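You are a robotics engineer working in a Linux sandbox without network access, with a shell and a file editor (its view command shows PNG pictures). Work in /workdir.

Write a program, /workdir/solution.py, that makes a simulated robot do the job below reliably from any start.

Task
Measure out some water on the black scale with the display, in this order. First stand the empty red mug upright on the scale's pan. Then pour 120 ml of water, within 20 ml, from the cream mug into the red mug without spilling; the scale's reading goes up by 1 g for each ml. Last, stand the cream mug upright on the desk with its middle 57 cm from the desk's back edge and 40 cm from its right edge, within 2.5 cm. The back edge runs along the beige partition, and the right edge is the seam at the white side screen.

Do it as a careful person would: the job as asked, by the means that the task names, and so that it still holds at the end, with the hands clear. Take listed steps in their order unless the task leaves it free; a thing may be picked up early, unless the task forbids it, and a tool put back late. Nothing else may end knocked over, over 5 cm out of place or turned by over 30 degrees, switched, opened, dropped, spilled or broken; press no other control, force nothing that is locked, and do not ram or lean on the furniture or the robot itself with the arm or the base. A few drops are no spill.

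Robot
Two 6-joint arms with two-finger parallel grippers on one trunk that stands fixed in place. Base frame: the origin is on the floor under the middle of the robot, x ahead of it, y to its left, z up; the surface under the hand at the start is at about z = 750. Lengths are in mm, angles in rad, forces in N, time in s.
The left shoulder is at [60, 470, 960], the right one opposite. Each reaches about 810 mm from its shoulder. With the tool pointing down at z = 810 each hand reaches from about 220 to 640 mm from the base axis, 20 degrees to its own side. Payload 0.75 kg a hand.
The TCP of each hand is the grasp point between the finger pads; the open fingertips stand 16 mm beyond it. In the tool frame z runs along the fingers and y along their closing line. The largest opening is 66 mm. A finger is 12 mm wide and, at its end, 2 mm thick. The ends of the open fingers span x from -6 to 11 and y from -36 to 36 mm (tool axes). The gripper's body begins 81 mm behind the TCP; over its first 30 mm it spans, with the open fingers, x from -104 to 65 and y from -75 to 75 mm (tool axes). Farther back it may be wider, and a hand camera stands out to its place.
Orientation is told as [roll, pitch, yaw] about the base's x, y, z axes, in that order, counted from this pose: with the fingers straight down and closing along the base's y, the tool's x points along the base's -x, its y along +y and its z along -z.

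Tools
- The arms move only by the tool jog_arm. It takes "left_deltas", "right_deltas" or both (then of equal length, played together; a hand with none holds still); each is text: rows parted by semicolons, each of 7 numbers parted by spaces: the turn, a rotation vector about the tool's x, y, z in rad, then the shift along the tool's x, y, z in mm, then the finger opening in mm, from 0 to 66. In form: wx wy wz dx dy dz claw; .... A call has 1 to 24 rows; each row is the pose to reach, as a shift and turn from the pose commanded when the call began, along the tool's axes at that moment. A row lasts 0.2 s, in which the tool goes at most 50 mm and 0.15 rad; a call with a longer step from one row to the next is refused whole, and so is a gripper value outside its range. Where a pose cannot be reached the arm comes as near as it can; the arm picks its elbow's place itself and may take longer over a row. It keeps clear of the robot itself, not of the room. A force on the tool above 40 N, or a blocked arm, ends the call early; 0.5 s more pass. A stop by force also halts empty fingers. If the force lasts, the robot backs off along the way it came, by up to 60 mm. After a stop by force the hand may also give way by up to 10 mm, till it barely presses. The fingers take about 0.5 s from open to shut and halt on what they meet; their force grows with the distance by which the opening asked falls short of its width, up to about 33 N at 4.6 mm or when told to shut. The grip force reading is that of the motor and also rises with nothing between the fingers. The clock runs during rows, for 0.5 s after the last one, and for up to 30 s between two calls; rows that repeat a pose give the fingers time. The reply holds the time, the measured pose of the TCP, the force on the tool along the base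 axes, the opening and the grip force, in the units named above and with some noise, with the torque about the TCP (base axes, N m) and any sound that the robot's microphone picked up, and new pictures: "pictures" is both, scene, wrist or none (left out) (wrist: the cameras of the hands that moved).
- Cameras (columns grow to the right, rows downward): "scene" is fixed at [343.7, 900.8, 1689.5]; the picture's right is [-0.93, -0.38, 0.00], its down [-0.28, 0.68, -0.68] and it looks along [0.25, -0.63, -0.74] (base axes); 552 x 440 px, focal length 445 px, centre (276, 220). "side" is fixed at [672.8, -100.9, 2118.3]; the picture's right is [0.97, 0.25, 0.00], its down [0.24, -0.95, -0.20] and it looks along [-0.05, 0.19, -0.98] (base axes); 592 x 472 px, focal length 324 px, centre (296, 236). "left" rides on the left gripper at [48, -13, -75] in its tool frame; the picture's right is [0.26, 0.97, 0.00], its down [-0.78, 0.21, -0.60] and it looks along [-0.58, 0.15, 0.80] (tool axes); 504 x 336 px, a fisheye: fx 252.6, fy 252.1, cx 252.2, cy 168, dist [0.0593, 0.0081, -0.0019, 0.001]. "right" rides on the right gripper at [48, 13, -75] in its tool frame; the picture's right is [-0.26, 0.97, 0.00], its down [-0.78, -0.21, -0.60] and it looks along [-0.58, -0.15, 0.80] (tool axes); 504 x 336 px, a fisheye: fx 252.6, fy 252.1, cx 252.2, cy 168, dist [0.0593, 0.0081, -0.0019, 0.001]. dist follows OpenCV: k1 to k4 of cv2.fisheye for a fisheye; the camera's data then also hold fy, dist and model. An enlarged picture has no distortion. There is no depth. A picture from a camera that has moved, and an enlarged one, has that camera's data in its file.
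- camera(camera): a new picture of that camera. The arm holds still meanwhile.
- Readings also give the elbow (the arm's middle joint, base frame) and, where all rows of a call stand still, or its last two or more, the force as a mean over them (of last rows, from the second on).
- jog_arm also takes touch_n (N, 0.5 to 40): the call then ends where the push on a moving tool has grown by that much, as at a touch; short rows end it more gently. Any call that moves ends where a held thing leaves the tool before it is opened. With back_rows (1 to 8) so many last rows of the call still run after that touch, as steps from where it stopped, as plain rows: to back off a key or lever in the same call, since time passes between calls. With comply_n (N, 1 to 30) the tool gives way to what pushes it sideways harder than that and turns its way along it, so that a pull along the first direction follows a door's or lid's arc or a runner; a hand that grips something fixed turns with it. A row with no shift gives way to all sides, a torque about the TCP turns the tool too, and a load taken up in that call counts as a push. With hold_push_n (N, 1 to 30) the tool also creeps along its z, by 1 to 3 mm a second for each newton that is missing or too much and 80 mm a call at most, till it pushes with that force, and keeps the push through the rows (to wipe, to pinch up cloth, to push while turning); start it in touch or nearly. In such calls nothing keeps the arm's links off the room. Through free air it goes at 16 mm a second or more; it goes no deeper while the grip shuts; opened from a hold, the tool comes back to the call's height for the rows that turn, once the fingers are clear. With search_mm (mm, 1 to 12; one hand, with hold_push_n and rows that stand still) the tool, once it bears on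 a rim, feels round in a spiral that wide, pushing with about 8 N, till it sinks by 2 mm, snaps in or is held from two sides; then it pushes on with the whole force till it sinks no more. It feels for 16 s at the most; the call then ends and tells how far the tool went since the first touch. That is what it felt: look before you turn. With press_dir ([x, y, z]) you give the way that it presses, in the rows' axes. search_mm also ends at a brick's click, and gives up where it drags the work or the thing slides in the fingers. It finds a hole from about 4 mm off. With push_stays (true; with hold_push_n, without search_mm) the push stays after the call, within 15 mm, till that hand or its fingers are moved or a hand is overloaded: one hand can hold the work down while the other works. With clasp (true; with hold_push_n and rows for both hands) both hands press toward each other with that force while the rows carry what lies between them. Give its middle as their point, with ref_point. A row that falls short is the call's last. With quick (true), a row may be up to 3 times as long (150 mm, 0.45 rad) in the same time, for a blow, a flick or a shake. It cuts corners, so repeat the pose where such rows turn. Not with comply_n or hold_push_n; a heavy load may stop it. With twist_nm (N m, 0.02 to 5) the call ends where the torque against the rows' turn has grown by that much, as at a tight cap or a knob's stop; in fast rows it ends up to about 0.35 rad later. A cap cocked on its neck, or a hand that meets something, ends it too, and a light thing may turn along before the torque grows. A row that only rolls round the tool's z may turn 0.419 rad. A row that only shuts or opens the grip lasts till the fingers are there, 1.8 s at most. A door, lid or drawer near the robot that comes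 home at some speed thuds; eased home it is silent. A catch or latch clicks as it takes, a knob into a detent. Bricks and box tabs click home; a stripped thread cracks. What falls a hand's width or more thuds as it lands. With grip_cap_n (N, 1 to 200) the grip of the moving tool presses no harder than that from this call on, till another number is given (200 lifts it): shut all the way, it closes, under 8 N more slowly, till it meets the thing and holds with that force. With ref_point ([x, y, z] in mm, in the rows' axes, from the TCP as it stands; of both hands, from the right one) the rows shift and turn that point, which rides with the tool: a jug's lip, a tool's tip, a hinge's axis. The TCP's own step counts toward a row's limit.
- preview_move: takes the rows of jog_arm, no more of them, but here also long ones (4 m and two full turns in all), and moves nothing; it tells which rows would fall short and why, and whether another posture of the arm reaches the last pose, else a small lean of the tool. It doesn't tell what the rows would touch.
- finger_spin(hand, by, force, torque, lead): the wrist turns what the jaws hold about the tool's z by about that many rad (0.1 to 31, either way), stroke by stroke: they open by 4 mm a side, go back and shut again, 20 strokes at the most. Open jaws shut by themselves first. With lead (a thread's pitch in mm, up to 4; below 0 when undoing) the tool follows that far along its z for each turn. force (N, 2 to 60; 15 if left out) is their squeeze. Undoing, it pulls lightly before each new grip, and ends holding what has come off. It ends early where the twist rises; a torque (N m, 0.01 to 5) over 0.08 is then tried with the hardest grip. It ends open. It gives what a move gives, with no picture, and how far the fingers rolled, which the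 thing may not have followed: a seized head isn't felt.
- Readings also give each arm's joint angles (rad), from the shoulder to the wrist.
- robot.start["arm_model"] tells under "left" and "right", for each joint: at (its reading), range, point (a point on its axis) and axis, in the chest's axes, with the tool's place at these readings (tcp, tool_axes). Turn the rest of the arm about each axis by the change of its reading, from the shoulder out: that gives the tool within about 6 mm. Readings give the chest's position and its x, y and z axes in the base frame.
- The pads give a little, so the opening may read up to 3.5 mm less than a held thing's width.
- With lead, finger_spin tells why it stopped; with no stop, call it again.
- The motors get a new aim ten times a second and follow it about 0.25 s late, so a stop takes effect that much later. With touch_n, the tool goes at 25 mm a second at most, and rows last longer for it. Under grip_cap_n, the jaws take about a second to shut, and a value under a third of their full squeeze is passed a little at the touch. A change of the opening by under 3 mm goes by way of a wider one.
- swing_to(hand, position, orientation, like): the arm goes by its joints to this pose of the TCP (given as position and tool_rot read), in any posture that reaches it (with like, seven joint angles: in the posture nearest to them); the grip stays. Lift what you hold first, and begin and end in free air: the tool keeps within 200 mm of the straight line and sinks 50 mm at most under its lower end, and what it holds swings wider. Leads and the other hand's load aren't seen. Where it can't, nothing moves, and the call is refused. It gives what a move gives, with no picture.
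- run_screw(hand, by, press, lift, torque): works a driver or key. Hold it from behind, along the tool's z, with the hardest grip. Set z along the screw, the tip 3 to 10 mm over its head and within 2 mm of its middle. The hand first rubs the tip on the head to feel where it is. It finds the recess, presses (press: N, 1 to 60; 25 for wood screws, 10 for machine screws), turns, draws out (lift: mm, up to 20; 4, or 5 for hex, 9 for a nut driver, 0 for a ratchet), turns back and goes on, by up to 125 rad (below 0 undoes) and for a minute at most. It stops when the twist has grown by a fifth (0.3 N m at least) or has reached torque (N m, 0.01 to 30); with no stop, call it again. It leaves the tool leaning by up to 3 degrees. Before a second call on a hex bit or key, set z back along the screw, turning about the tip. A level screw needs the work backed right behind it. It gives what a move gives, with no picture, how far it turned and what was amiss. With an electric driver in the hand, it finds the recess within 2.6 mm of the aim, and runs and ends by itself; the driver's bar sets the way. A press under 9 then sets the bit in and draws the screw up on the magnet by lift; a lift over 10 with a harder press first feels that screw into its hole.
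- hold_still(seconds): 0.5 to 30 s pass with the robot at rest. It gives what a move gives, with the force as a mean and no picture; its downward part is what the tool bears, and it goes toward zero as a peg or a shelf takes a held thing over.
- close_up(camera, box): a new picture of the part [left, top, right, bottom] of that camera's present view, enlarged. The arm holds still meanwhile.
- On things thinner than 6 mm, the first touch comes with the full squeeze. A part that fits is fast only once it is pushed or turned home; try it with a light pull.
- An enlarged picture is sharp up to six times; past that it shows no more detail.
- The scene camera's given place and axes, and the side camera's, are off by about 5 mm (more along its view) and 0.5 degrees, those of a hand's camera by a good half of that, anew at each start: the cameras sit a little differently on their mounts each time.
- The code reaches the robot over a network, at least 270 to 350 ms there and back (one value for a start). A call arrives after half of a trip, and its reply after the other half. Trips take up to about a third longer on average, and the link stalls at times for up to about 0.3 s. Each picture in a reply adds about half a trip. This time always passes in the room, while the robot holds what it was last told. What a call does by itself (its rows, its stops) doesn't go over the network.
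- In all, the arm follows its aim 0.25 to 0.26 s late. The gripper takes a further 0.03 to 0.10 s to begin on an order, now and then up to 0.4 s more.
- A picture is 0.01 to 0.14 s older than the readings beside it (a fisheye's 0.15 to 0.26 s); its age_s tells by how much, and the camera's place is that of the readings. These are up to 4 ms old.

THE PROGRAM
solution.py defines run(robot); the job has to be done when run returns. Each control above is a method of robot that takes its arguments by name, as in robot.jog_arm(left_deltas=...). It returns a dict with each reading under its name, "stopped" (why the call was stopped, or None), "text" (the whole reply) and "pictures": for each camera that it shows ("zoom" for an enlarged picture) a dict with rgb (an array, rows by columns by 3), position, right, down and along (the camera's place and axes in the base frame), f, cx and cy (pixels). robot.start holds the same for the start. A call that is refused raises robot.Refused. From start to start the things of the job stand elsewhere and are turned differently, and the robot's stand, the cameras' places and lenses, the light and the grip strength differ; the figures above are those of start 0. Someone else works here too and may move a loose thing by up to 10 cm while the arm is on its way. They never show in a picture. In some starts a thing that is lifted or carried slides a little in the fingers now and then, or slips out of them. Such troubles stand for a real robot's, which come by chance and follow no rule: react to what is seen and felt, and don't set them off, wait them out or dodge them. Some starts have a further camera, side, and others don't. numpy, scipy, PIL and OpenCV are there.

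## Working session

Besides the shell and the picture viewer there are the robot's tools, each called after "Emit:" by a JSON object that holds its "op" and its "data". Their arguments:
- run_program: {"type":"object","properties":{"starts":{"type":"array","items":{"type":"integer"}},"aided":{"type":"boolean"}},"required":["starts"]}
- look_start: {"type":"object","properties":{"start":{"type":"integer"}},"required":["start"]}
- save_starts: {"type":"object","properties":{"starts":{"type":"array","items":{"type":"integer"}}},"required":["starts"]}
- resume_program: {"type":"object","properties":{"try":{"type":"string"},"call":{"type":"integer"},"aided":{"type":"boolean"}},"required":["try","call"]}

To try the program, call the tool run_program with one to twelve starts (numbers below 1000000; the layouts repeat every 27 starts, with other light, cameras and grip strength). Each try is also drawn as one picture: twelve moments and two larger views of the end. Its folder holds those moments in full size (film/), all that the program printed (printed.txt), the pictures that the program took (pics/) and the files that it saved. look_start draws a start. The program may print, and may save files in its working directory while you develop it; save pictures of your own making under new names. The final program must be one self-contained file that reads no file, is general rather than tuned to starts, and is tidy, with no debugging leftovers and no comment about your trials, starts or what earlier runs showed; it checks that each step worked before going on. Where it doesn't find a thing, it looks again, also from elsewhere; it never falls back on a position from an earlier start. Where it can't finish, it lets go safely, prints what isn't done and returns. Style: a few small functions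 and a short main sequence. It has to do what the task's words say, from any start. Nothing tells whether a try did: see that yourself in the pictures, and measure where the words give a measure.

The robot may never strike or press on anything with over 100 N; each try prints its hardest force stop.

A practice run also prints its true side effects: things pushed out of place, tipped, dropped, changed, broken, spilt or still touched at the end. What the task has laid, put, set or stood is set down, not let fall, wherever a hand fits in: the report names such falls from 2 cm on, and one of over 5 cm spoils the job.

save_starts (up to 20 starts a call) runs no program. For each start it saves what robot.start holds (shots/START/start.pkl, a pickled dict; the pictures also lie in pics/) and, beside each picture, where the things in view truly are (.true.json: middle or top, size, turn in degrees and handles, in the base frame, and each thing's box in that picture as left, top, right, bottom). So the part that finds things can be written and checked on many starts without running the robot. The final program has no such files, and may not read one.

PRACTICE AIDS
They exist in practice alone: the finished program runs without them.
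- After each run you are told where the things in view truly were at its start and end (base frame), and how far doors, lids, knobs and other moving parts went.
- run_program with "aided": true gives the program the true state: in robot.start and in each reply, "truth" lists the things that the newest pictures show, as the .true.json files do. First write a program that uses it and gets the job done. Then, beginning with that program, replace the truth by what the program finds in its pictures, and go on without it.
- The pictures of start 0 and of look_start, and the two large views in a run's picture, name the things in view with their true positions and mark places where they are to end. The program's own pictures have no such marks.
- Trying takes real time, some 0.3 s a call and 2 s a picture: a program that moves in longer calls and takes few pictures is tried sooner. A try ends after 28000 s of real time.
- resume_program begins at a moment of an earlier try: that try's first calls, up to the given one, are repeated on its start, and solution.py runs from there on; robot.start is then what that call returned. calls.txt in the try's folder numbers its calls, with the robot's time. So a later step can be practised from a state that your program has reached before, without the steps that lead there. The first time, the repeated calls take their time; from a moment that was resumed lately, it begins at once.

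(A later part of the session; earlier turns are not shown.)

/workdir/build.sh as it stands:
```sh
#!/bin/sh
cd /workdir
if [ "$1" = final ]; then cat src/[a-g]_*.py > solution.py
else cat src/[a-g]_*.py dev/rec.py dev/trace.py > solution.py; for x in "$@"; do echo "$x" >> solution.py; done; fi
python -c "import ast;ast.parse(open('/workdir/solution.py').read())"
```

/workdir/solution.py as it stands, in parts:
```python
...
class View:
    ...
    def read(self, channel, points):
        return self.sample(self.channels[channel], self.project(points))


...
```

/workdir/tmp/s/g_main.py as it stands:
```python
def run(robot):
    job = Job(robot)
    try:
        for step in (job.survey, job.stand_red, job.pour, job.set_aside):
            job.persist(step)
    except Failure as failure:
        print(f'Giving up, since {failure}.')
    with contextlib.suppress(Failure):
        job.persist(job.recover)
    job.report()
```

```bash
cd /workdir && cat src/f_job.py
```

```text
# ---------------------------------------------------------------- the job

ML_PER_DEGREE, FIRST_FLOW, ENOUGH, TRIES = 5.8, 48.0, AMOUNT - 12, 8
WORKSPACE, HANDOVER = np.array([[480, 100, DESK_Z], [380, 0, DESK_Z]])
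MUG_MIDDLE = (HANDLE_R - MUG_R) / 4


def spread_out(ranked, count):
    """The best few of some ranked poses, no two of them near each other."""
    poses = []
    for _, pose in ranked:
        if len(poses) < count and all(norm(pose[0] - other[0]) > 80 for other in poses):
            poses.append(pose)
    return poses


def short_of(flow):
    """A tilt, in degrees, that is safely short of this one, at which water flows."""
    return max(flow - 20, 34)


def burst(flow, top):
    """Rows (tilt, reach, gap) of one pour: briskly past the tilt at which water begins to flow, so that it does not
    run down the wall; then with the lip going forward as the stream thins; and back, briskly at first."""
    near, brisk = np.interp(top - flow, [6, 20], [6, -5]), min(flow + 7, top - 2)
    tilts = np.r_[np.linspace(short_of(flow), brisk, int((brisk - short_of(flow)) / 7.5) + 2)[1:],
                  np.linspace(brisk, top, int((top - brisk) / 3.3) + 2)[1:]]
    reaches = np.interp(tilts, [short_of(flow), brisk, max(top - 5, brisk), top], [0, near, near, near + 2])
    far = 12.5 + near / 2
    return ([(tilt, reach, 10) for tilt, reach in zip(tilts, reaches)]
            + [(top, reach, 10) for reach in np.linspace(near + 4, far, 5)] + [(top - 6, far + 1, 11)]
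            + list(np.linspace((top - 12, far + 1, 12), (short_of(top), 0, 14), 6)))


class Job:
    def __init__(self, robot):
        self.robot, self.arms = robot, [Arm(robot, side) for side in SHOULDER]
        self.sight = Sight(robot, self.arms)
        self.plan = Planner(self.sight)
        self.scale, self.red, self.cream = self.sight.things
        self.origin, self.setbacks, self.tare, self.poured, self.reached = None, 0, None, 0, None

    def other(self, arm):
        return self.arms[arm is self.arms[0]]

    # ---- looking

    def middle(self):
        return np.mean([thing.p for thing in self.sight.known] or [WORKSPACE], axis=0) + 40 * Z

    def calibrate(self, arm):
        """Looks at the things from two sides, which tells how this arm truly stands; gives its views."""
        views, outwards = [], azimuth(self.middle() - SHOULDER[arm.side])
        for swing, distance, height in ((0.4, 100, 1080), (-0.4, 280, 1040), (0, 200, 1120), (0.7, 300, 1100)):
            arm.travel(*arm.vantages(self.middle(), outwards + swing, distance, height)[0][1])
            view = self.sight.look(arm, first=True)[-1]
            views += [view] * (sum(view in seen for seen in self.sight.seen.values()) >= 2)
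            if len(views) == 2:
                return views
        raise Mishap(f'the {arm.side} hand does not see the things')

    def glances(self, arm, target, facing, distance, height):
        """Views of a place from up to three vantages, one at a time."""
        for pose in spread_out(arm.vantages(target, facing, distance, height), 3):
            arm.travel(*pose)
            yield self.sight.look(arm)[-1]

    def find_corner(self, arm, views):
        """Looks along the back edge till it and the side screen are found; gives all views so far."""
        desk, ahead = self.sight.desk, azimuth(self.scale.R[:, 0]) - 0.3
        for across in (-250, -550, -400, -750):
            views += itertools.islice(self.glances(arm, self.scale.at([450, across, 0]), ahead, 450, 1120), 1)
            views = self.sight.renewed(views)
            if desk.find_back(views, self.scale) > 15 and desk.find_screen(views) > 0.5:
                return views
        raise Mishap("the desk's back edge and the side screen are not to be seen")

    def find_seam(self, arm, views):
        """Looks at the desk before the side screen till the seam stands out; gives all views so far."""
        sight, desk = self.sight, self.sight.desk
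        seam = desk.at([-SCREEN_LENGTH - 70, 0, 0])
        views += [sight.take(camera, seam + CUBE * [150, 150, 0]) for camera in sight.fixed]
        for least, view in zip((2, 2, 1.4), self.glances(arm, seam, azimuth(desk.R[:, 0]), 100, 1080)):
            views = sight.renewed(views + [view])
            if desk.find_back(views, self.scale) and desk.find_screen(views) and desk.find_seam(views) > least:
                return views
        raise Mishap("the seam at the desk's right edge is not to be seen")

    def survey(self):
        sight, (left, right) = self.sight, self.arms
        self.recover()
        views = sight.look(first=True) + self.calibrate(left)
        for thing in sight.things:
            if thing not in sight.known:
                self.locate(thing)
        views = self.find_corner(left, views)
        left.park()
        sight.fit_desk(self.find_seam(right, views + self.calibrate(right)))
        right.park()

    def locate(self, thing, *arms):
        """Looks at everything; if this thing is not seen, looks for it from elsewhere with a free hand."""
        self.sight.look(*arms)
        for arm in self.arms:
            if not self.sight.seen[thing] and not any(mug.holder is arm for mug in self.sight.held()):
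                outwards = azimuth(self.middle() - SHOULDER[arm.side])
                any(self.sight.seen[thing] for _ in self.glances(arm, self.middle(), outwards, 250, 1120))
                arm.park()
        if not self.sight.seen[thing]:
            raise Mishap(f'the {thing.name} is not to be seen')

    def overview(self):
        """Views of the part of the desk that both hands reach, from each hand and from the fixed cameras."""
        self.recover()
        views = []
        for arm in self.arms:
            outwards = azimuth(HANDOVER - SHOULDER[arm.side])
            views += itertools.islice(self.glances(arm, HANDOVER, outwards, 150, 1120), 1)
            arm.park()
        return views + self.sight.look()

    # ---- handling a mug

    def fetch(self, mug, onward):
        """Picks a mug up in the way that best suits what comes next, whose table onward gives."""
        for _ in range(6):
            later = onward()
            later = relative(later) if later.min() < np.inf else later
            costs = self.plan.picking(mug) + later
            if costs.min() > RELAY_COST and self.relay(mug, later, costs.min()):
                continue
            if costs.min() == np.inf:
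                raise Failure(f'there is no way to take the {mug.name}')
            row, column = np.unravel_index(np.argmin(costs), costs.shape)
            hold, grip = self.plan.holds[row], azimuth(mug.R[:, 0]) + ANGLES[column]
            if self.reach_for(mug, hold, grip):
                return self.take(mug, hold.arm, *compose((mug.p, spin(Z, grip)), hold.pose))
        raise Mishap(f'the {mug.name} does not stay where it is seen')

    def reach_for(self, mug, hold, grip):
        """Brings the hand over a mug's rim, looking twice on the way; tells whether the mug is still in its place."""
        arm, was = hold.arm, mug.at(HANDLE_R * X)
        self.other(arm).park()
        arm.travel(*self.plan.hovering(mug, hold, grip))
        self.locate(mug, arm)
        if norm(mug.at(HANDLE_R * X) - was) < 25:
            p, R = compose((mug.p + ABOVE * Z, spin(Z, grip)), hold.pose)
            go = arm.move if norm(arm.pose()[0] - p) < 140 else arm.travel
            go(p, R)
            self.sight.look(arm)
        return norm(mug.at(HANDLE_R * X) - was) < 25

    def take(self, mug, arm, p, R):
        arm.opening = 36
        arm.settle(p + 42 * Z, R)
        arm.move(p, R, speed=60, learn=0)
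        arm.grip(0)
        if not 2.5 < arm.gap < 15:
            raise Mishap(f'the fingers missed the rim of the {mug.name}')
        self.origin, self.setbacks = (mug.p, mug.R), 0
        mug.note_hold(arm)
        self.lift(mug, p, R)
        self.check_bite(mug)

    def lift(self, mug, p, R):
        """Lifts a mug a little; one that is too far out for the shoulder is first drawn nearer along the desk."""
        arm = mug.holder
        too_far = min((moments(arm.side, arm.joints, mug.mass)[1] - SURE_MOMENT) * 450, 70)
        if too_far > 5:
            arm.load, p = mug.mass / 4, p + too_far * unit((SHOULDER[arm.side] - p) * [1, 1, 0])
            arm.move(p, R, speed=30, learn=0)
        arm.load = mug.mass
        arm.move(p + LIFT * Z, R, speed=50)

    def check_hold(self, mug, *helpers):
        """Sees how a mug lies in the fingers now."""
        self.sight.look(mug.holder, *helpers)
        if mug.holder.gap < 2.5 or not self.sight.seen[mug]:
            raise Mishap(f'the {mug.name} is not in the hand as it should be')

    def check_bite(self, mug, *helpers, least=5):
        """Sees, besides, that the TCP is still at least this far below its rim."""
        self.check_hold(mug, *helpers)
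        arm = mug.holder
        if (forward(arm.side, arm.joints + arm.offsets)[0] - mug.p) @ mug.R[:, 2] > MUG_H - least:
            raise Mishap(f'the {mug.name} is sliding out of the fingers')

    def carry(self, mug, pose):
        for way in self.plan.route(mug, pose):
            p, R = compose(way, mug.hold)
            now = mug.holder.pose()
            if norm(p - now[0]) + 100 * norm(turn_of(R @ now[1].T)) > 12:
                mug.holder.move(p, R, speed=90)

    def put(self, mug, place, wish=0, middle=0.0):
        """Stands the held mug on the place that this function gives; middle is that far towards its handle."""
        arm = mug.holder
        for _ in range(4):
            R = self.plan.stance(mug, place(), wish)
            shift = middle * righted(R)[:, 0]
            self.carry(mug, (place() - shift + LIFT * Z, R))
            self.check_hold(mug)
            if norm((mug.at(middle * X) - place())[:2]) < 20:
                self.set_down(mug, place() - shift, R)
                return self.locate(mug, arm)
        raise Mishap(f'the {mug.name} does not get to its place')

    def set_down(self, mug, foot, R):
        """Lowers the held mug till it stands, lets the surface take its weight, and lets go."""
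        arm = mug.holder
        arm.settle(*compose((foot + 12 * Z, R), mug.hold), speed=50)
        with contextlib.suppress(Mishap):
            for load in (arm.load, 0.0):
                arm.load = load
                arm.move(*compose((foot - 2 * Z, R), mug.hold), speed=25, learn=0)
        mug.stand(foot, R)
        self.let_go(arm)

    def let_go(self, arm):
        arm.load = 0.0
        arm.grip(36)
        p, R = arm.pose()
        arm.move(*arm.raised(p, R, p[2] + ABOVE), speed=70, learn=0)
        arm.grip(WIDE)

    def refuge(self, mug, below, upright):
        """A place for a held mug whose way back is barred: the nearest free spot, and at last the one right below."""
        spots = list(self.plan.free_spots(self.sight.look()))
        if self.setbacks > 3 and below[2] == DESK_Z:
            spots.append(below)
        spots = [spot for spot in spots if self.plan.room(spot + SHELL @ upright.T, mug) > 10 and (
            spot is below or strain(mug.holder.side, *compose((spot, upright), mug.hold)) < np.inf)]
        return min(spots, key=lambda spot: norm(spot - below), default=self.origin[0])

    def put_back(self, mug):
        """Stands the held mug about where it was taken from. If it is gone, notes where it may have landed."""
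        mug.holder.grip(0)
        mug.ride()
        foot, upright = np.r_[mug.p[:2], self.scale.ground(mug.p)], righted(mug.R)
        if mug.holder.gap < 2.5:
            return mug.stand(foot, upright)
        self.setbacks += 1
        if self.setbacks > 1:
            self.origin = self.refuge(mug, foot, upright), upright
        astray = norm(foot - self.origin[0])
        if self.setbacks > 1 or astray > 75 or foot[2] > self.origin[0][2] + 5:
            foot, upright = self.origin
            self.carry(mug, (foot + 20 * Z, upright))
        self.set_down(mug, foot if astray > 35 else self.origin[0], upright)

    def recover(self):
        """Empties the hands and takes them clear."""
        for arm in self.arms:
            if not any(mug.holder is arm for mug in self.sight.held()):
                if arm.opening < WIDE:
                    self.let_go(arm)
                arm.park()
        for mug in self.sight.held():
            self.put_back(mug)
            self.recover()

    def persist(self, step):
        for attempt in range(1, TRIES + 1):
            try:
                if attempt > 1:
                    self.recover()
                return step()
            except Mishap as mishap:
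                if attempt == TRIES:
                    raise
                print(f'Trying again, since {mishap}.')

    def relay(self, mug, later, direct):
        """Stands a mug where it can be taken better, if that is worth it; tells whether it did."""
        spots = self.plan.free_spots(self.overview())
        picking, options = self.plan.picking(mug), []
        reach = np.max([norm(spots - shoulder) for shoulder in SHOULDER.values()], axis=0) + 0.2 * norm(spots - mug.p)
        for spot in spots[np.argsort(reach)[:10]]:
            wish = (self.plan.stands(mug, spot, True) + later[:, :, None]).min((0, 1))
            putting = self.plan.putting(mug, spot, wish)
            options.append(((picking + putting).min() + 3 / np.sum(norm(spots - spot) < 50), spot, wish, putting))
        cost, spot, wish, putting = min(options, key=lambda option: option[0], default=[np.inf] * 4)
        if not cost + RELAY_COST / 2 < direct:
            return False
        self.fetch(mug, lambda: putting)
        self.put(mug, lambda: spot, relative(wish).clip(0, RELAY_COST))
        return True

    # ---- the steps

    def on_pan(self):
        offset = (self.red.p - self.scale.at(PAN_AT)) @ self.scale.R
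        return np.abs(offset[:2]).max() < 33 and abs(offset[2]) < 5

    def stand_red(self):
        plan, red = self.plan, self.red
        self.locate(red)
        if self.on_pan():
            return
        pan = self.scale.at(PAN_AT)
        shoulder = min(SHOULDER.values(), key=lambda shoulder: norm(shoulder - pan))
        nearer = unit((shoulder - pan) * [1, 1, 0]) * np.interp(norm((shoulder - pan)[:2]), [590, 670], [0, 24])
        fetching = (plan.picking(self.cream) + plan.free_lip).min(1).clip(0, RELAY_COST)
        serving = (plan.serving(pan + nearer) + fetching[:, None]).min(0)
        wish = relative((serving + apart_from_handle(ANGLES[:, None] - ANGLES, 70)).min(1)).clip(0, RELAY_COST)
        self.fetch(red, lambda: plan.putting(red, self.scale.at(PAN_AT) + nearer, wish))
        self.put(red, lambda: self.scale.at(PAN_AT) + nearer, wish)
        if not self.on_pan():
            raise Mishap('the red mug does not stand on the pan')

    def clear_of_red_handle(self):
        return apart_from_handle(ANGLES - azimuth(self.red.R[:, 0]), 70)

    def weigh(self, watcher, outlooks):
        """Notes what has been poured, once the display is steady; a free hand tries outlooks till it can be read."""
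        readings = []
        for _ in range(10):
            self.robot.hold_still(seconds=1.0)
            readings.append(self.sight.grams([watcher]))
            if readings[-1] is None and outlooks:
                watcher.travel(*outlooks.pop(0))
                self.sight.look(watcher)
            elif len(readings) > 1 and None not in readings[-2:] and abs(readings[-1] - readings[-2]) <= 2:
                self.tare = self.tare or readings[-1]
                self.poured = readings[-1] - self.tare
                self.cream.mass = FULL_MASS - self.poured / 1000
                return
        raise Mishap('the display cannot be read')

    def weigh_unhindered(self):
        """Weighs while both hands are free, so that no mug hides the display."""
        display = self.scale.at(DISPLAY_AT)
        arm = min(self.arms, key=lambda arm: norm(display - SHOULDER[arm.side]))
        self.other(arm).park()
        self.weigh(arm, spread_out(arm.vantages(display, azimuth(self.scale.R[:, 0]), 100, 1050), 4))

    def flow_tilt(self):
        """The tilt, in degrees, from which on water flows."""
        return self.reached or FIRST_FLOW + self.poured / ML_PER_DEGREE

    def pouring_poses(self, back, rows):
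        arm, hold = self.cream.holder, pouring_hold(self.cream.hold)
        middling, *poses = (compose(tilted(self.red.p, back, *row), hold) for row in [[55], *rows])
        return arm.spared(poses) if arm.overloaded(middling, POURED_MASS) else poses

    def ready(self, back, watcher):
        """Brings the cream mug's lip over the red mug, tilted short of flowing, and sees that it is there."""
        arm, rows = self.cream.holder, [[short_of(self.flow_tilt())]]
        for _ in range(3):
            was = self.red.p
            arm.settle(*self.pouring_poses(back, rows)[0], speed=60)
            self.check_bite(self.cream, watcher, least=-2)
            if not self.sight.seen[self.red] or not self.on_pan() or norm(self.red.p - was) > 25:
                raise Mishap('the red mug is no longer where it was')
            (p, R), now = self.pouring_poses(back, rows)[0], arm.pose()
            if norm(now[0] - p) < 6 and norm(turn_of(now[1] @ R.T)) < 4 * DEG:
                return

    def tip(self, back, watcher):
        """One pour, to a tilt that should about give what is missing; notes the tilt that it surely reached."""
        arm, flow = self.cream.holder, self.flow_tilt()
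        top = flow + min((AMOUNT - self.poured) / ML_PER_DEGREE, 19)
        path, steepest = arm.solve(self.pouring_poses(back, burst(flow, top))), self.pouring_poses(back, [[top]])[0][1]
        self.reached = None
        arm.follow(path, learn=0)
        self.check_hold(self.cream, watcher)
        self.reached = min(np.arccos((steepest @ self.cream.hold[1].T)[2, 2]) / DEG, top)

    def withdraw(self, back):
        """Rights the cream mug beside the red one; first swings it nearer by the wrist if the shoulder needs that."""
        arm = self.cream.holder
        self.other(arm).park()
        if arm.overloaded(arm.pose(), arm.load):
            arm.swing(55 * DEG * np.sign(np.cross(arm.pose()[1][:, 2], heading(back))[2]))
        arm.move(*compose(beside(self.red.p, back, arm), pouring_hold(self.cream.hold)), speed=50)

    def measure_out(self, back):
        """Pours and weighs by turns till the amount is there; leaves the cream mug upright beside the red one."""
        cream, arm, watcher = self.cream, self.cream.holder, self.other(self.cream.holder)
        outlooks = spread_out(self.plan.outlooks(watcher, back), 4)
        if outlooks:
            watcher.travel(*outlooks.pop(0))
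        self.check_bite(cream, watcher)
        arm.move(*compose(beside(self.red.p, back, arm), pouring_hold(cream.hold)), speed=80)
        try:
            for _ in range(TRIES):
                if self.poured >= ENOUGH or self.flow_tilt() > 95:
                    break
                self.ready(back, watcher)
                self.tip(back, watcher)
                self.weigh(watcher, outlooks)
                arm.load = cream.mass
        finally:
            self.withdraw(back)

    def pour(self):
        plan, red, cream = self.plan, self.red, self.cream
        self.stand_red()
        self.weigh_unhindered()
        if self.poured >= ENOUGH:
            return
        self.fetch(cream, lambda: (plan.serving(red.p) + self.clear_of_red_handle()).min(1)[:, None] + plan.free_lip)
        costs = plan.pouring(cream.holder, cream.hold, red.p) + self.clear_of_red_handle()
        if costs.min() == np.inf:
            raise Mishap('the red mug cannot be reached with this hold')
        back = ANGLES[np.argmin(costs)]
        p, R = plan.waiting(back)
        self.carry(cream, (p, R @ spin(Z, -back_of(cream.hold))))
        self.measure_out(back)

    def off_mark(self):
        return norm(self.cream.at(MUG_MIDDLE * X) - self.sight.mark())

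    def set_aside(self):
        cream, mark = self.cream, self.sight.mark
        if not cream.holder:
            self.locate(cream)
            self.fetch(cream, lambda: self.plan.putting(cream, mark()))
        self.put(cream, mark, middle=MUG_MIDDLE)
        if self.off_mark() > 0.4 * MARK_SLACK:
            raise Mishap('the cream mug does not stand on its mark')

    def stands(self, mug):
        """Whether a mug is seen to stand by itself."""
        with contextlib.suppress(Failure):
            self.locate(mug)
            return not mug.holder
        return False

    def report(self):
        """Looks at the result, and prints for each part of the job whether it is done."""
        parts = {'standing the red mug on the scale': self.stands(self.red) and self.on_pan(),
                 f'pouring {AMOUNT} ml ({self.poured} ml weighed)': abs(self.poured - AMOUNT) <= AMOUNT_SLACK,
                 'standing the cream mug on its mark': self.stands(self.cream) and self.off_mark() < MARK_SLACK}
        for part, done in parts.items():
            print(f'{"Done" if done else "Not done"}: {part}.')
```

```bash
cd /workdir && cp -r src old/src16 && python - <<'E'
p='src/g_main.py'
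s=open(p).read()
s=s.replace("    except Failure as failure:","    except (Failure, robot.Refused) as failure:").replace("contextlib.suppress(Failure):","contextlib.suppress(Failure, robot.Refused):")
open(p,'w').write(s)
E
cat src/g_main.py; ./build.sh final; grep -n -i "truth\|DROP_SIDE\|open(\|pickle\|imwrite\|imread" solution.py; wc -l solution.py; (cd dev && python sum.py 041 | tail -30)
```

```text
def run(robot):
    job = Job(robot)
    try:
        for step in (job.survey, job.stand_red, job.pour, job.set_aside):
            job.persist(step)
    except (Failure, robot.Refused) as failure:
        print(f'Giving up, since {failure}.')
    with contextlib.suppress(Failure, robot.Refused):
        job.persist(job.recover)
    job.report()
1567 solution.py
041_start163 seam5.0 Rl38 300 Cr30 Cl45 B67.0/60.6 379 B67.7/66.8 416 t=  387] goal [ 7. -1.] (bbox 15, axis 8)
041_start191 seam8.1 Rl45 [ 51 !!! Mishap the red mug is sliding out of the fingers Rl45 300 Cr15 [131 !!! Mishap the cream mug is sliding out of the fingers 300 Cr15 Cl45 [210 !!! Mishap the red mug cannot be reached with this hold 300 Cl45 B67.0/66.5 403 B69.4/69.3 424 t=  625] goal [8. 2.] (bbox 10, axis 14)
041_start198 seam4.6 Rl45 300 Cr30 Cl45 [140 !!! Mishap the red mug cannot be reached with this hold 300 Cl45 B67.0/67.0 406 B69.4/69.4 432 t=  488] goal [10.  3.] (bbox 15, axis 13)
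041_start217 seam4.6 Rl45 300 Cr30 Cl45 [154 !!! Mishap the cream mug is sliding out of the fingers 300 Cl45 [189 !!! Mishap the left arm did not get there (stopped in row 8 (left hand): the held thing le 300 Cl45 B67.0/67.0 393 B71.7/71.7 425 t=  612] goal [ 4. -1.] (bbox 9, axis 11)
041_start218 seam5.4 Rl45 300 Cr15 Cl45 B67.0/65.3 405 B67.9/67.9 428 t=  413] goal [3. 2.] (bbox 9, axis 11)
041_start232 seam2.3 Rl45 300 Cr15 Cl45 B67.0/65.7 401 B69.0/69.0 423 t=  428] goal [ 6. -1.] (bbox 13, axis 10)
041_start243 seam12.2 Rl45 300 Cr38 Cl45 [154 !!! Mishap the cream mug is sliding out of the fingers 300 Cl45 B67.0/66.9 401 B70.2/68.1 426 t=  522] goal [ 3. -2.] (bbox 12, axis 7)
041_start270 seam9.5 Rl45 300 Cr38 Cl45 B67.0/62.9 379 B70.0/70.0 423 t=  400] goal [ 3. -4.] (bbox 14, axis 5)
```

```bash
cd /workdir && cat src/d_sight.py src/e_plan.py
```

```text
# ---------------------------------------------------------------- looking

FIXED_ERROR, HAND_ERROR = [6, 6, 8, 0.009, 0.009, 0.009], [3, 3, 3, 0.005, 0.005, 0.005]
JOINT_ERROR, PLAY = [0.04, 0.02, 0.04, 0.08, 0.04, 0.07], np.array([0.003, 0.004, 0.004, 0.012, 0.008, 0.008])
ERRORS = {'scene': FIXED_ERROR, 'side': FIXED_ERROR, 'desk': [20, 20, 0.1, 1e-4, 1e-4, 0.03],
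          'left': HAND_ERROR, 'left joints': JOINT_ERROR, 'left play': PLAY,
          'right': HAND_ERROR, 'right joints': JOINT_ERROR, 'right play': PLAY}
PART = {name: slice(6 * i, 6 * i + 6) for i, name in enumerate(ERRORS)}
POSTURE_ERROR = [1.0, 1.0, 1.0, 0.003, 0.003, 0.003]


class Sight:
    """Finds the things; learns from each look how far the cameras, the arms' joints and the desk are off."""

    def __init__(self, robot, arms):
        self.robot, self.arms = robot, {arm.side: arm for arm in arms}
        self.fixed = [camera for camera in ('scene', 'side') if camera in robot.start['pictures']]
        self.errors, self.covariance = np.zeros(6 * len(ERRORS)), np.diag(np.ravel(list(ERRORS.values())) ** 2)
        for arm in arms:
            arm.offsets, arm.play = (self.errors[PART[arm.side + part]] for part in (' joints', ' play'))
        self.things = [Scale(), Mug('red mug', EMPTY_MASS), Mug('cream mug', FULL_MASS)]
        self.scale, self.red, self.cream = self.things
        self.desk, self.known, self.seen, self.white, self.whole = Desk(), [], {}, {}, dict(robot.start['pictures'])

    def unlearn(self, name, spread):
        """Makes one kind of error independent of the others, and this uncertain."""
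        part = PART[name]
        self.covariance[part] = self.covariance[:, part] = 0
        self.covariance[part, part] = np.diag(np.square(spread))

    def linked(self, body, pose_at, spread):
        """Gives a body the pose that the errors imply, and notes how it depends on them."""
        body.place(*pose_at(self.errors), spread)
        moved = [pose_at(self.errors + step) for step in 1e-4 * np.eye(len(self.errors))]
        body.links = np.array([np.r_[p - body.p, turn_of(R @ body.R.T)] for p, R in moved]).T / 1e-4
        return body

    def view(self, camera, picture, joints=None):
        """A view of a picture just taken, or of an earlier one that was taken at these joint angles."""
        def pose_at(errors):
            shift, twist = errors[PART[camera]].reshape(2, 3)
            if camera in self.fixed:
                return picture['position'] + shift, turn(twist)
            p0, R0 = forward(camera, joints)
            p, R = forward(camera, joints + errors[PART[camera + ' joints']] + fresh * errors[PART[camera + ' play']])
            return p + R @ (R0.T @ (picture['position'] - p0) + shift), R @ turn(twist) @ R0.T

        fresh = joints is None
        joints = self.arms[camera].joints if camera in self.arms and fresh else joints
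        spread = EXACT if camera in self.fixed else np.multiply(POSTURE_ERROR, 1 if fresh else 2)
        mount = self.linked(Body(Z, np.eye(3), EXACT), pose_at, spread)
        view = View(picture, self.white.setdefault(camera, white_of(picture)), mount)
        view.camera, view.joints = camera, joints
        return view

    def take(self, camera, around=None):
        """A new view; with points given, an enlarged one that shows them, if the camera can."""
        if camera in self.arms:
            self.arms[camera].note(self.robot.hold_still(seconds=0.5))
        if around is None:
            self.whole[camera] = self.robot.camera(camera=camera)['pictures'][camera]
            return self.view(camera, self.whole[camera])
        pixels = self.view(camera, self.whole[camera]).project(around)
        size = np.array(self.whole[camera]['rgb'].shape[1::-1])
        low, high = pixels.min(0).clip(0, size - 40), pixels.max(0).clip(40, size)
        box = [int(value) for value in (*low, *np.maximum(high, low + 40))]
        return self.view(camera, self.robot.close_up(camera=camera, box=box)['pictures']['zoom'])

    def credible(self, thing, trial):
        """Whether a fit counts: the red mug may pass for the cream one, and a half-hidden scale may seem shifted."""
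        mistaken = thing is self.cream and self.red in self.known and norm(trial.p - self.red.p) < 1.5 * MUG_R
        doubtful = thing is self.scale and self.held() and norm(trial.p - thing.p) < 30
        return not mistaken and trial.share > (0.6 if doubtful else 0.3)

    def track(self, thing, views):
        """Finds a thing where it was or elsewhere on the desk; gives the views that agree on it."""
        places = grid(np.arange(140, 860, 6), np.arange(-520, 680, 6), [DESK_Z]).reshape(-1, 3)
        if thing is self.scale or self.scale in self.known:
            places[:, 2] += (SCALE_Z - DESK_Z) * (thing is self.scale or self.scale.covers(places))
        finds = []
        for view in views:
            trials = [fitted(thing, thing.p, thing.R, view)] if thing in self.known else []
            if not any(trial.share > 0.6 for trial in trials):
                trials += [fitted(thing, *pose, view) for pose in thing.candidates(view, places)]
            finds += [(trial, view) for trial in trials if self.credible(thing, trial)]

        def backing(find):
            return {view: trial.share for trial, view in sorted(finds, key=lambda other: other[0].share)
                    if norm(trial.p - find[0].p) < 20}

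        def merit(find):
            nearness = 1 + 2 * (norm(find[0].p - find[1].mount.p) < 200)
            return sum(backing(find).values()) + 0.2 * nearness * find[0].share

        best = max(finds, key=merit, default=None)
        if best is None or sum(backing(best).values()) < 0.5:
            return []
        thing.place(best[0].p, best[0].R, thing.spread)
        self.known = list(dict.fromkeys([*self.known, thing]))
        return list(backing(best))

    def follow(self, mug, views):
        """Finds a held mug in all views at once, also if it has slipped; gives the views that agree on it."""
        finds = []
        for pose in mug.slips():
            trial, copies = copy.copy(mug), [copy.copy(view) for view in views]
            trial.place(*pose, HELD)
            for view in copies:
                view.mount = Body(view.mount.p, view.mount.R, LOOSE if view.camera in self.arms else EXACT)
            shares = adjust([(trial, view) for view in copies], [trial] + [view.mount for view in copies])[0]
            moved = norm(trial.at(60 * Z) - mug.at(60 * Z)) + norm(trial.R[:, 2] - mug.R[:, 2]) / DEG
            finds.append((shares.sum() - moved / 250, trial, shares))
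        _, best, shares = max(finds, key=lambda find: find[0])
        if shares.max() > 0.25:
            mug.place(best.p, best.R, HELD)
        return [view for view, share in zip(views, shares) if share > 0.25]

    def held(self):
        return [mug for mug in (self.red, self.cream) if mug.holder]

    def learn(self, pairs):
        """Fits things and cameras together, and takes over what that tells about the errors."""
        bodies = list(dict.fromkeys(body for thing, view in pairs for body in (thing, view.mount)))
        links = np.concatenate([getattr(body, 'links', np.zeros((6, len(self.errors)))) for body in bodies])
        before = links @ self.covariance @ links.T + spreads(bodies)
        shares, after = adjust(pairs, bodies, before)
        gain = self.covariance @ links.T @ np.linalg.inv(before)
        change = gain @ np.concatenate([body.drift() for body in bodies])
        self.errors += change
        self.covariance += np.diag((0.05 * change) ** 2) - gain @ (before - after) @ gain.T
        return shares

    def look(self, *arms, first=False):
        """Finds all things anew with the fixed cameras and these arms' ones; at first, these need aiming."""
        for arm in arms:
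            arm.play[:] = 0
            self.unlearn(arm.side + ' play', PLAY * (1 + 5 * arm.load))
        for mug in self.held():
            mug.ride()
        around = None if first else np.concatenate([thing.p + 160 * CUBE for thing in self.things])
        views = [self.take(camera, around) for camera in self.fixed] + [self.take(arm.side) for arm in arms]
        for mug in self.held():
            mug.ride()
        for view in views[1:] if first and self.known else []:
            aim(view, self.known, (2.5 if view.camera in self.fixed else 11) * DEG)
            adjust([(thing, view) for thing in self.known], [view.mount], np.diag([10, 10, 10, 0.1, 0.1, 0.1]) ** 2)
        for thing in self.things:
            find = self.follow if thing in self.held() else self.track
            self.seen[thing] = find(thing, views if self.known or not first else views[:1])
        pairs = [(thing, view) for thing in self.things for view in self.seen[thing]]
        if any(first or view.camera in self.arms for _, view in pairs):
            self.learn(pairs)
        elif pairs:
            adjust(pairs, [thing for thing in self.things if self.seen[thing]])
        for mug in (self.red, self.cream):
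            if mug.holder:
                mug.note_hold(mug.holder)
            elif self.seen[mug]:
                mug.find_handle(self.seen[mug])
        return views

    def renewed(self, views):
        return [self.view(view.camera, view.picture, view.joints) for view in views]

    def fit_desk(self, views):
        """Fits the desk's edges; from here on the fixed cameras and the desk count as known."""
        p, R = self.desk.p, self.desk.R
        self.linked(self.desk, lambda errors: (p + errors[PART['desk']][:3], turn(errors[PART['desk']][3:]) @ R), EXACT)
        self.learn([(self.desk, view) for view in self.renewed(views)])
        for camera in self.fixed:
            self.unlearn(camera, np.zeros(6))

    def mark(self):
        """Where the cream mug is to end."""
        return self.desk.at([-FROM_BACK, FROM_RIGHT, 0])

    def grams(self, arms):
        """What the scale shows to the first camera that sees it clearly; None if none does."""
        for camera in [arm.side for arm in arms] + self.fixed:
            view = self.take(camera, self.scale.at(DISPLAY_AT + CUBE * [40, 55, 0]))
            value, match = fitted(self.scale, self.scale.p, self.scale.R, view).display(view)
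            if match > 0.8:
                return value
        return None


# ---------------------------------------------------------------- planning

RELAY_COST = 9.0
Hold = collections.namedtuple('Hold', 'arm pose settled lean side')
ANGLES = np.arange(36) * 10 * DEG
SUMS = (np.arange(36)[:, None] + np.arange(36)) % 36
BITE, ABOVE, LIFT = 22.0, 60.0, 37.0
HAND_SLICES = ((16, (-6, 6), 21, 2), (-15, (-10, 12), 34, 2), (-48, (-15, 18), 47, 3),
               (-81, (-104, 65), 75, 6), (-140, (-104, 75), 75, 6), (-200, (-60, 60), 60, 4))
HAND = np.concatenate([grid(np.linspace(*span, count), np.linspace(-half, half, count), [z]).reshape(-1, 3)
                       for z, span, half, count in HAND_SLICES])
SHELL = np.concatenate([MUG_R * heading(ANGLES[::2]) + height * Z for height in (0, 32, 64, MUG_H)]
                       + [[(55, 0, 25), (72, 0, 45), (HANDLE_R, 0, 66), (62, 0, 88)]])


def pinch(lean, side, bite=BITE):
    """The pose of a tool that pinches a mug's rim on the mug's x, which is on the tool's left (side 1) or right."""
    return np.array([WALL_R, -side * (4 + 6 * np.tan(lean)), MUG_H - bite]), tool(-side * np.pi / 2, lean)


def hold_of(arm, lean, side):
    """A way to hold a mug, with the pose that it settles to once lifted, as the wall wedges leaning fingers out."""
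    return Hold(arm, pinch(lean, side), pinch(0.82 * lean, side, BITE - 16 * lean ** 2), lean, side)


def back_of(hold):
    """The azimuth of a held mug's back; the lip that it pours over is opposite, and lies towards the wrist."""
    grip = azimuth(hold[0])
    return grip + 0.7 * np.arcsin(hold[1][:, 2] @ heading(grip + np.pi / 2))


def pouring_hold(hold):
    """The pose of the tool that holds a mug, in the mug's axes turned to have x towards its back."""
    return compose((np.zeros(3), spin(Z, -back_of(hold))), hold)


def tilted(red, back, degrees, reach=0, gap=14):
    """The pose of a mug that pours, its x towards this azimuth, with its lip so far beyond the red mug's middle."""
    tilt = degrees * DEG
    R = spin(Z, back) @ spin(Y, -tilt)
    rise = gap + max(min((MUG_R + reach) / np.tan(tilt), MUG_H * np.cos(tilt)), 0)
    return red - reach * heading(back) + (MUG_H + rise) * Z - R @ [-MUG_R, 0, MUG_H], R


def beside(red, back, arm):
    """The upright pose from which the pouring mug begins to tilt; near enough to the shoulder to be raised there."""
    offset = (2 * MUG_R + 26) * heading(back)
    inwards = (SHOULDER[arm.side] - red - offset) * [1, 1, 0]
    drawn = offset + np.clip(norm(inwards) - 545, 0, 130) * unit(inwards)
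    return red + max(norm(drawn), norm(offset)) * unit(drawn) + 70 * Z, spin(Z, back)


def crowding(gap):
    return np.inf if gap < 4 else max(2 - gap / 15, 0) ** 2


def apart_from_handle(angle, least):
    """The cost of a direction that lies this far from a handle's."""
    spare = np.abs(wrap(angle)) - least * DEG
    return np.where(spare < 0, np.inf, np.clip(1 - spare / 0.5, 0, 1))


def relative(costs):
    return costs - costs.min() if costs.min() < np.inf else np.zeros_like(costs)


class Planner:
    """Rates ways to handle a mug. Its tables run over holds and over the angle from the handle round to the grip."""

    def __init__(self, sight):
        self.sight, self.bare = sight, False
        self.holds = [hold_of(arm, lean, side) for arm in sight.arms.values()
                      for lean in DEG * np.array([0, 15, 30, 38, 45]) for side in (1, -1)]
        self.free_lip = np.array([apart_from_handle(ANGLES + back_of(hold.settled) + np.pi, 60) for hold in self.holds])

    def room(self, points, mug):
        """The least gap between points and the furniture or the standing mugs other than this one."""
        desk = (points - self.sight.desk.p) @ self.sight.desk.R
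        gaps = [np.maximum(points[:, 0] - PLATFORM_X, points[:, 2] - PLATFORM_Z),
                np.max([np.abs(desk[:, 1]) - 25, -SCREEN_LENGTH - 10 - desk[:, 0], desk[:, 2] - SCREEN_H], axis=0)]
        for other in (self.sight.red, self.sight.cream):
            if other is not mug and not other.holder:
                x, y, z = ((points - other.p) @ other.R).T
                flat = np.minimum(np.hypot(x, y) - MUG_R, np.hypot(x - x.clip(0, HANDLE_R - 7), y) - 7)
                gaps.append(np.maximum(flat, z - MUG_H))
        return np.min(gaps)

    def cost(self, arm, hold, load, poses, ignored):
        """How awkward and how tight it is to hold a mug in these poses."""
        tools = [compose(pose, hold) for pose in poses]
        total = np.inf if joint_path(arm.side, tools, 1.6) is None else 0
        for pose, (p, R) in zip(poses, tools):
            total += strain(arm.side, p, R, load, pose[0] + pose[1][:, 2] * MUG_H / 2)
            if total == np.inf:
                return total
            twist = wrap(azimuth(R[:, 1]) - np.pi / 2 - azimuth(p - SHOULDER[arm.side]))
            total += twist ** 4 / 3 + crowding(self.room(p + HAND @ R.T, ignored))
        return total / len(poses)

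    def standing(self, mug, arm, hold, foot, lifting):
        """Costs of lifting a mug at this place or of lowering it there, by the azimuth of the hold's x."""
        load, rises = (0.8 * mug.mass, (0, ABOVE)) if lifting else (0.5 * mug.mass, (0, LIFT))
        return np.array([self.cost(arm, hold, load, [(foot + rise * Z, spin(Z, angle)) for rise in rises], mug)
                         for angle in ANGLES])

    def handle_room(self, mug, foot):
        """Costs of a mug's standing at this place, by its handle's azimuth."""
        return np.array([crowding(self.room(foot + SHELL @ spin(Z, handle).T, mug)) for handle in ANGLES])

    def stance(self, mug, foot, wish):
        """The best axes for a held mug to come down with: upright, or a little askew if the arm reaches only so."""
        for skew in turn(np.outer([0, 5, 10], unit(np.cross(mug.hold[1][:, 2], Z))) * DEG):
            hold = compose((np.zeros(3), skew), mug.hold)
            costs = self.standing(mug, mug.holder, hold, foot, False) + self.handle_room(mug, foot) + wish
            if costs.min() < np.inf:
                return spin(Z, ANGLES[np.argmin(costs)]) @ skew
        raise Mishap(f'the {mug.holder.side} hand cannot set the {mug.name} down at {foot.round()}')

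    def pouring(self, arm, hold, red):
        """Costs of pouring into a mug at this place, by the azimuth of the cream mug's back."""
        def poses(back):
            tilts = [tilted(red, back, degrees) for degrees in (34, 50, 67, 85)]
            return [beside(red, back, arm), between(beside(red, back, arm), tilts[0], 0.5), *tilts]

        def detour(back):
            way = np.linspace(self.sight.cream.p, beside(red, back, arm)[0], 12) - red
            return 1 - np.cos(back - azimuth(way[0])) + 3 * (norm(way[1:, :2]).min() < 2 * MUG_R)

        return np.array([self.cost(arm, pouring_hold(hold), POURED_MASS, poses(back), self.sight.red) + detour(back)
                         for back in ANGLES])

    def stands(self, mug, foot, lifting):
        """The table for a mug that is lifted at this place or lowered there, by its handle's azimuth as well."""
        table = np.array([self.standing(mug, hold.arm, hold.pose if lifting else hold.settled, foot, lifting)
                          + 6 * lifting * hold.lean ** 4 for hold in self.holds])
        behind = np.array([wrap(-hold.side * ANGLES) for hold in self.holds])
        spare = np.where(behind > 0, behind - 0.6 * np.array([[hold.lean] for hold in self.holds]), -behind) - 45 * DEG
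        return table[:, SUMS] + np.where(spare < 0, np.inf, np.clip(1 - spare / 0.4, 0, 1))[:, :, None]

    def picking(self, mug):
        return self.stands(mug, mug.p, True)[:, :, round(azimuth(mug.R[:, 0]) / ANGLES[1]) % 36]

    def putting(self, mug, foot, wish=0):
        return (self.stands(mug, foot, False) + self.handle_room(mug, foot) + wish).min(2)

    def serving(self, red):
        """Costs of pouring and of setting the mug aside afterwards, by hold and by the azimuth of the back."""
        aside = self.putting(self.sight.cream, self.sight.mark()).min(1).clip(0, RELAY_COST)
        return np.array([self.pouring(hold.arm, hold.settled, red) for hold in self.holds]) + aside[:, None]

    def free_spots(self, views):
        """Places that these or earlier views show as plain, bare desk, well away from the scale and the mark."""
        desk, scale = self.sight.desk, self.sight.scale
        spots = desk.at(grid(np.arange(-660, -300, 30), np.arange(100, 800, 30), [0]).reshape(-1, 3))
        discs = spots[:, None] + np.concatenate([radius * heading(ANGLES) for radius in range(8, 57, 8)])
        for view in views:
            light, *tints = (view.read(channel, discs) for channel in (LIGHT, YELLOW, RED))
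            self.bare |= (light.min(1) > 0.55) & (np.ptp(light, axis=1) < 0.3) & (np.abs(tints).max((0, 2)) < 0.09)
        return spots[self.bare & ~scale.covers(discs).any(1) & (norm(spots - self.sight.mark()) > 70)]

    def route(self, mug, end):
        """A way for a held mug to this pose, as the mug's poses: round what is in the way, else over it. It is low,
        but leaves the mug room to slide down in the fingers without catching on the scale."""
        def fares(way):
            """How much worse the way gets than its ends: in room, in the elbow's stretch and in the shoulder's load."""
            poses = [between(a, b, share) for a, b in zip([start, *way], way) for share in np.linspace(0, 1, 8)]
            tools = [compose(pose, mug.hold) for pose in poses]
            path = joint_path(mug.holder.side, tools, 2.0)
            if path is None:
                return -np.inf
            gaps = [self.room(np.r_[p + SHELL @ R.T, q + HAND @ S.T], mug) for (p, R), (q, S) in zip(poses, tools)]
            loads = [moments(mug.holder.side, joints, mug.mass)[1] for joints in path]
            margins = np.c_[gaps, np.array(path)[:, 2], np.negative(loads)].clip(max=[18, 0.95, -SURE_MOMENT])
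            return (margins.min(0) - margins[[0, -1]].min(0)) @ [1, 50, 50]

        mug.ride()
        start, across = (mug.p, mug.R), np.cross(Z, unit((end[0] - mug.p) * [1, 1, 0]))
        middle, ways = between(start, end, 0.5), []
        for least, swerve in itertools.product((0, SCALE_Z + MUG_H + 22), (0, 40, -40, 80, -80, 130, -130)):
            stops = [start, *[(middle[0] + swerve * across, middle[1])] * (swerve != 0), end]
            track = np.concatenate([np.linspace(a[0], b[0], 8) for a, b in zip(stops, stops[1:])])
            height = max(least, LIFT + max(self.sight.scale.ground(p) for p in track))
            ways.append([(np.r_[p[:2], height], R) for p, R in stops] + [end])
        return max(ways, key=lambda way: min(fares(way), -2))

    def hovering(self, mug, hold, grip):
        """A pose above a grip, drawn back so that the hand's camera sees the whole mug."""
        p, R = compose((mug.p + ABOVE * Z, spin(Z, grip)), hold.pose)
        backs = np.outer(np.linspace(30 + ABOVE * np.tan(hold.lean), 0, 4), heading(grip + hold.side * np.pi / 2))
        return p + next((back for back in backs if strain(hold.arm.side, p + back, R) < np.inf), 0), R

    def waiting(self, back):
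        """Where the held cream mug is while the other hand comes to watch: low, and as near as the arm bears it."""
        cream, hold = self.sight.cream, pouring_hold(self.sight.cream.hold)
        p, R = beside(self.sight.red.p, back, cream.holder)
        lows = np.linspace(p + self.sight.scale.way_off(p), cream.p, 6) * [1, 1, 0] + (DESK_Z + LIFT) * Z
        return next((low for low in lows if not cream.holder.overloaded(compose((low, R), hold), cream.mass)), p), R

    def outlooks(self, arm, back):
        """Poses from which the free hand sees the display and both mugs, clear of the pouring; the best first."""
        sight, display, red = self.sight, self.sight.scale.at(DISPLAY_AT), self.sight.red.p
        poses = [beside(red, back, sight.cream.holder), *(tilted(red, back, degrees) for degrees in (40, 60, 85)),
                 self.waiting(back)]
        tools = [compose(pose, pouring_hold(sight.cream.hold)) for pose in poses]
        swept = [np.r_[p + SHELL @ R.T, q + HAND @ S.T] for (p, R), (q, S) in zip(poses, tools)]
        target, found = (display + sight.red.at(Z * MUG_H)) / 2, []
        for height in (950, 1030, 1110):
            for cost, (p, R) in arm.vantages(target, azimuth(target - SHOULDER[arm.side]), 200, height):
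                hand = p + HAND @ R.T
                if cdist(hand, np.concatenate(swept)).min() > 90 and self.room(hand, None) > 60:
                    line = np.linspace(display, p + R @ [48, 0, -75], 30)
                    hidden = self.room(line, None) < 25 or cdist(line, swept[1]).min() < 35
                    found.append((cost + 6 * hidden, (p, R)))
        return sorted(found, key=lambda entry: entry[0])
```

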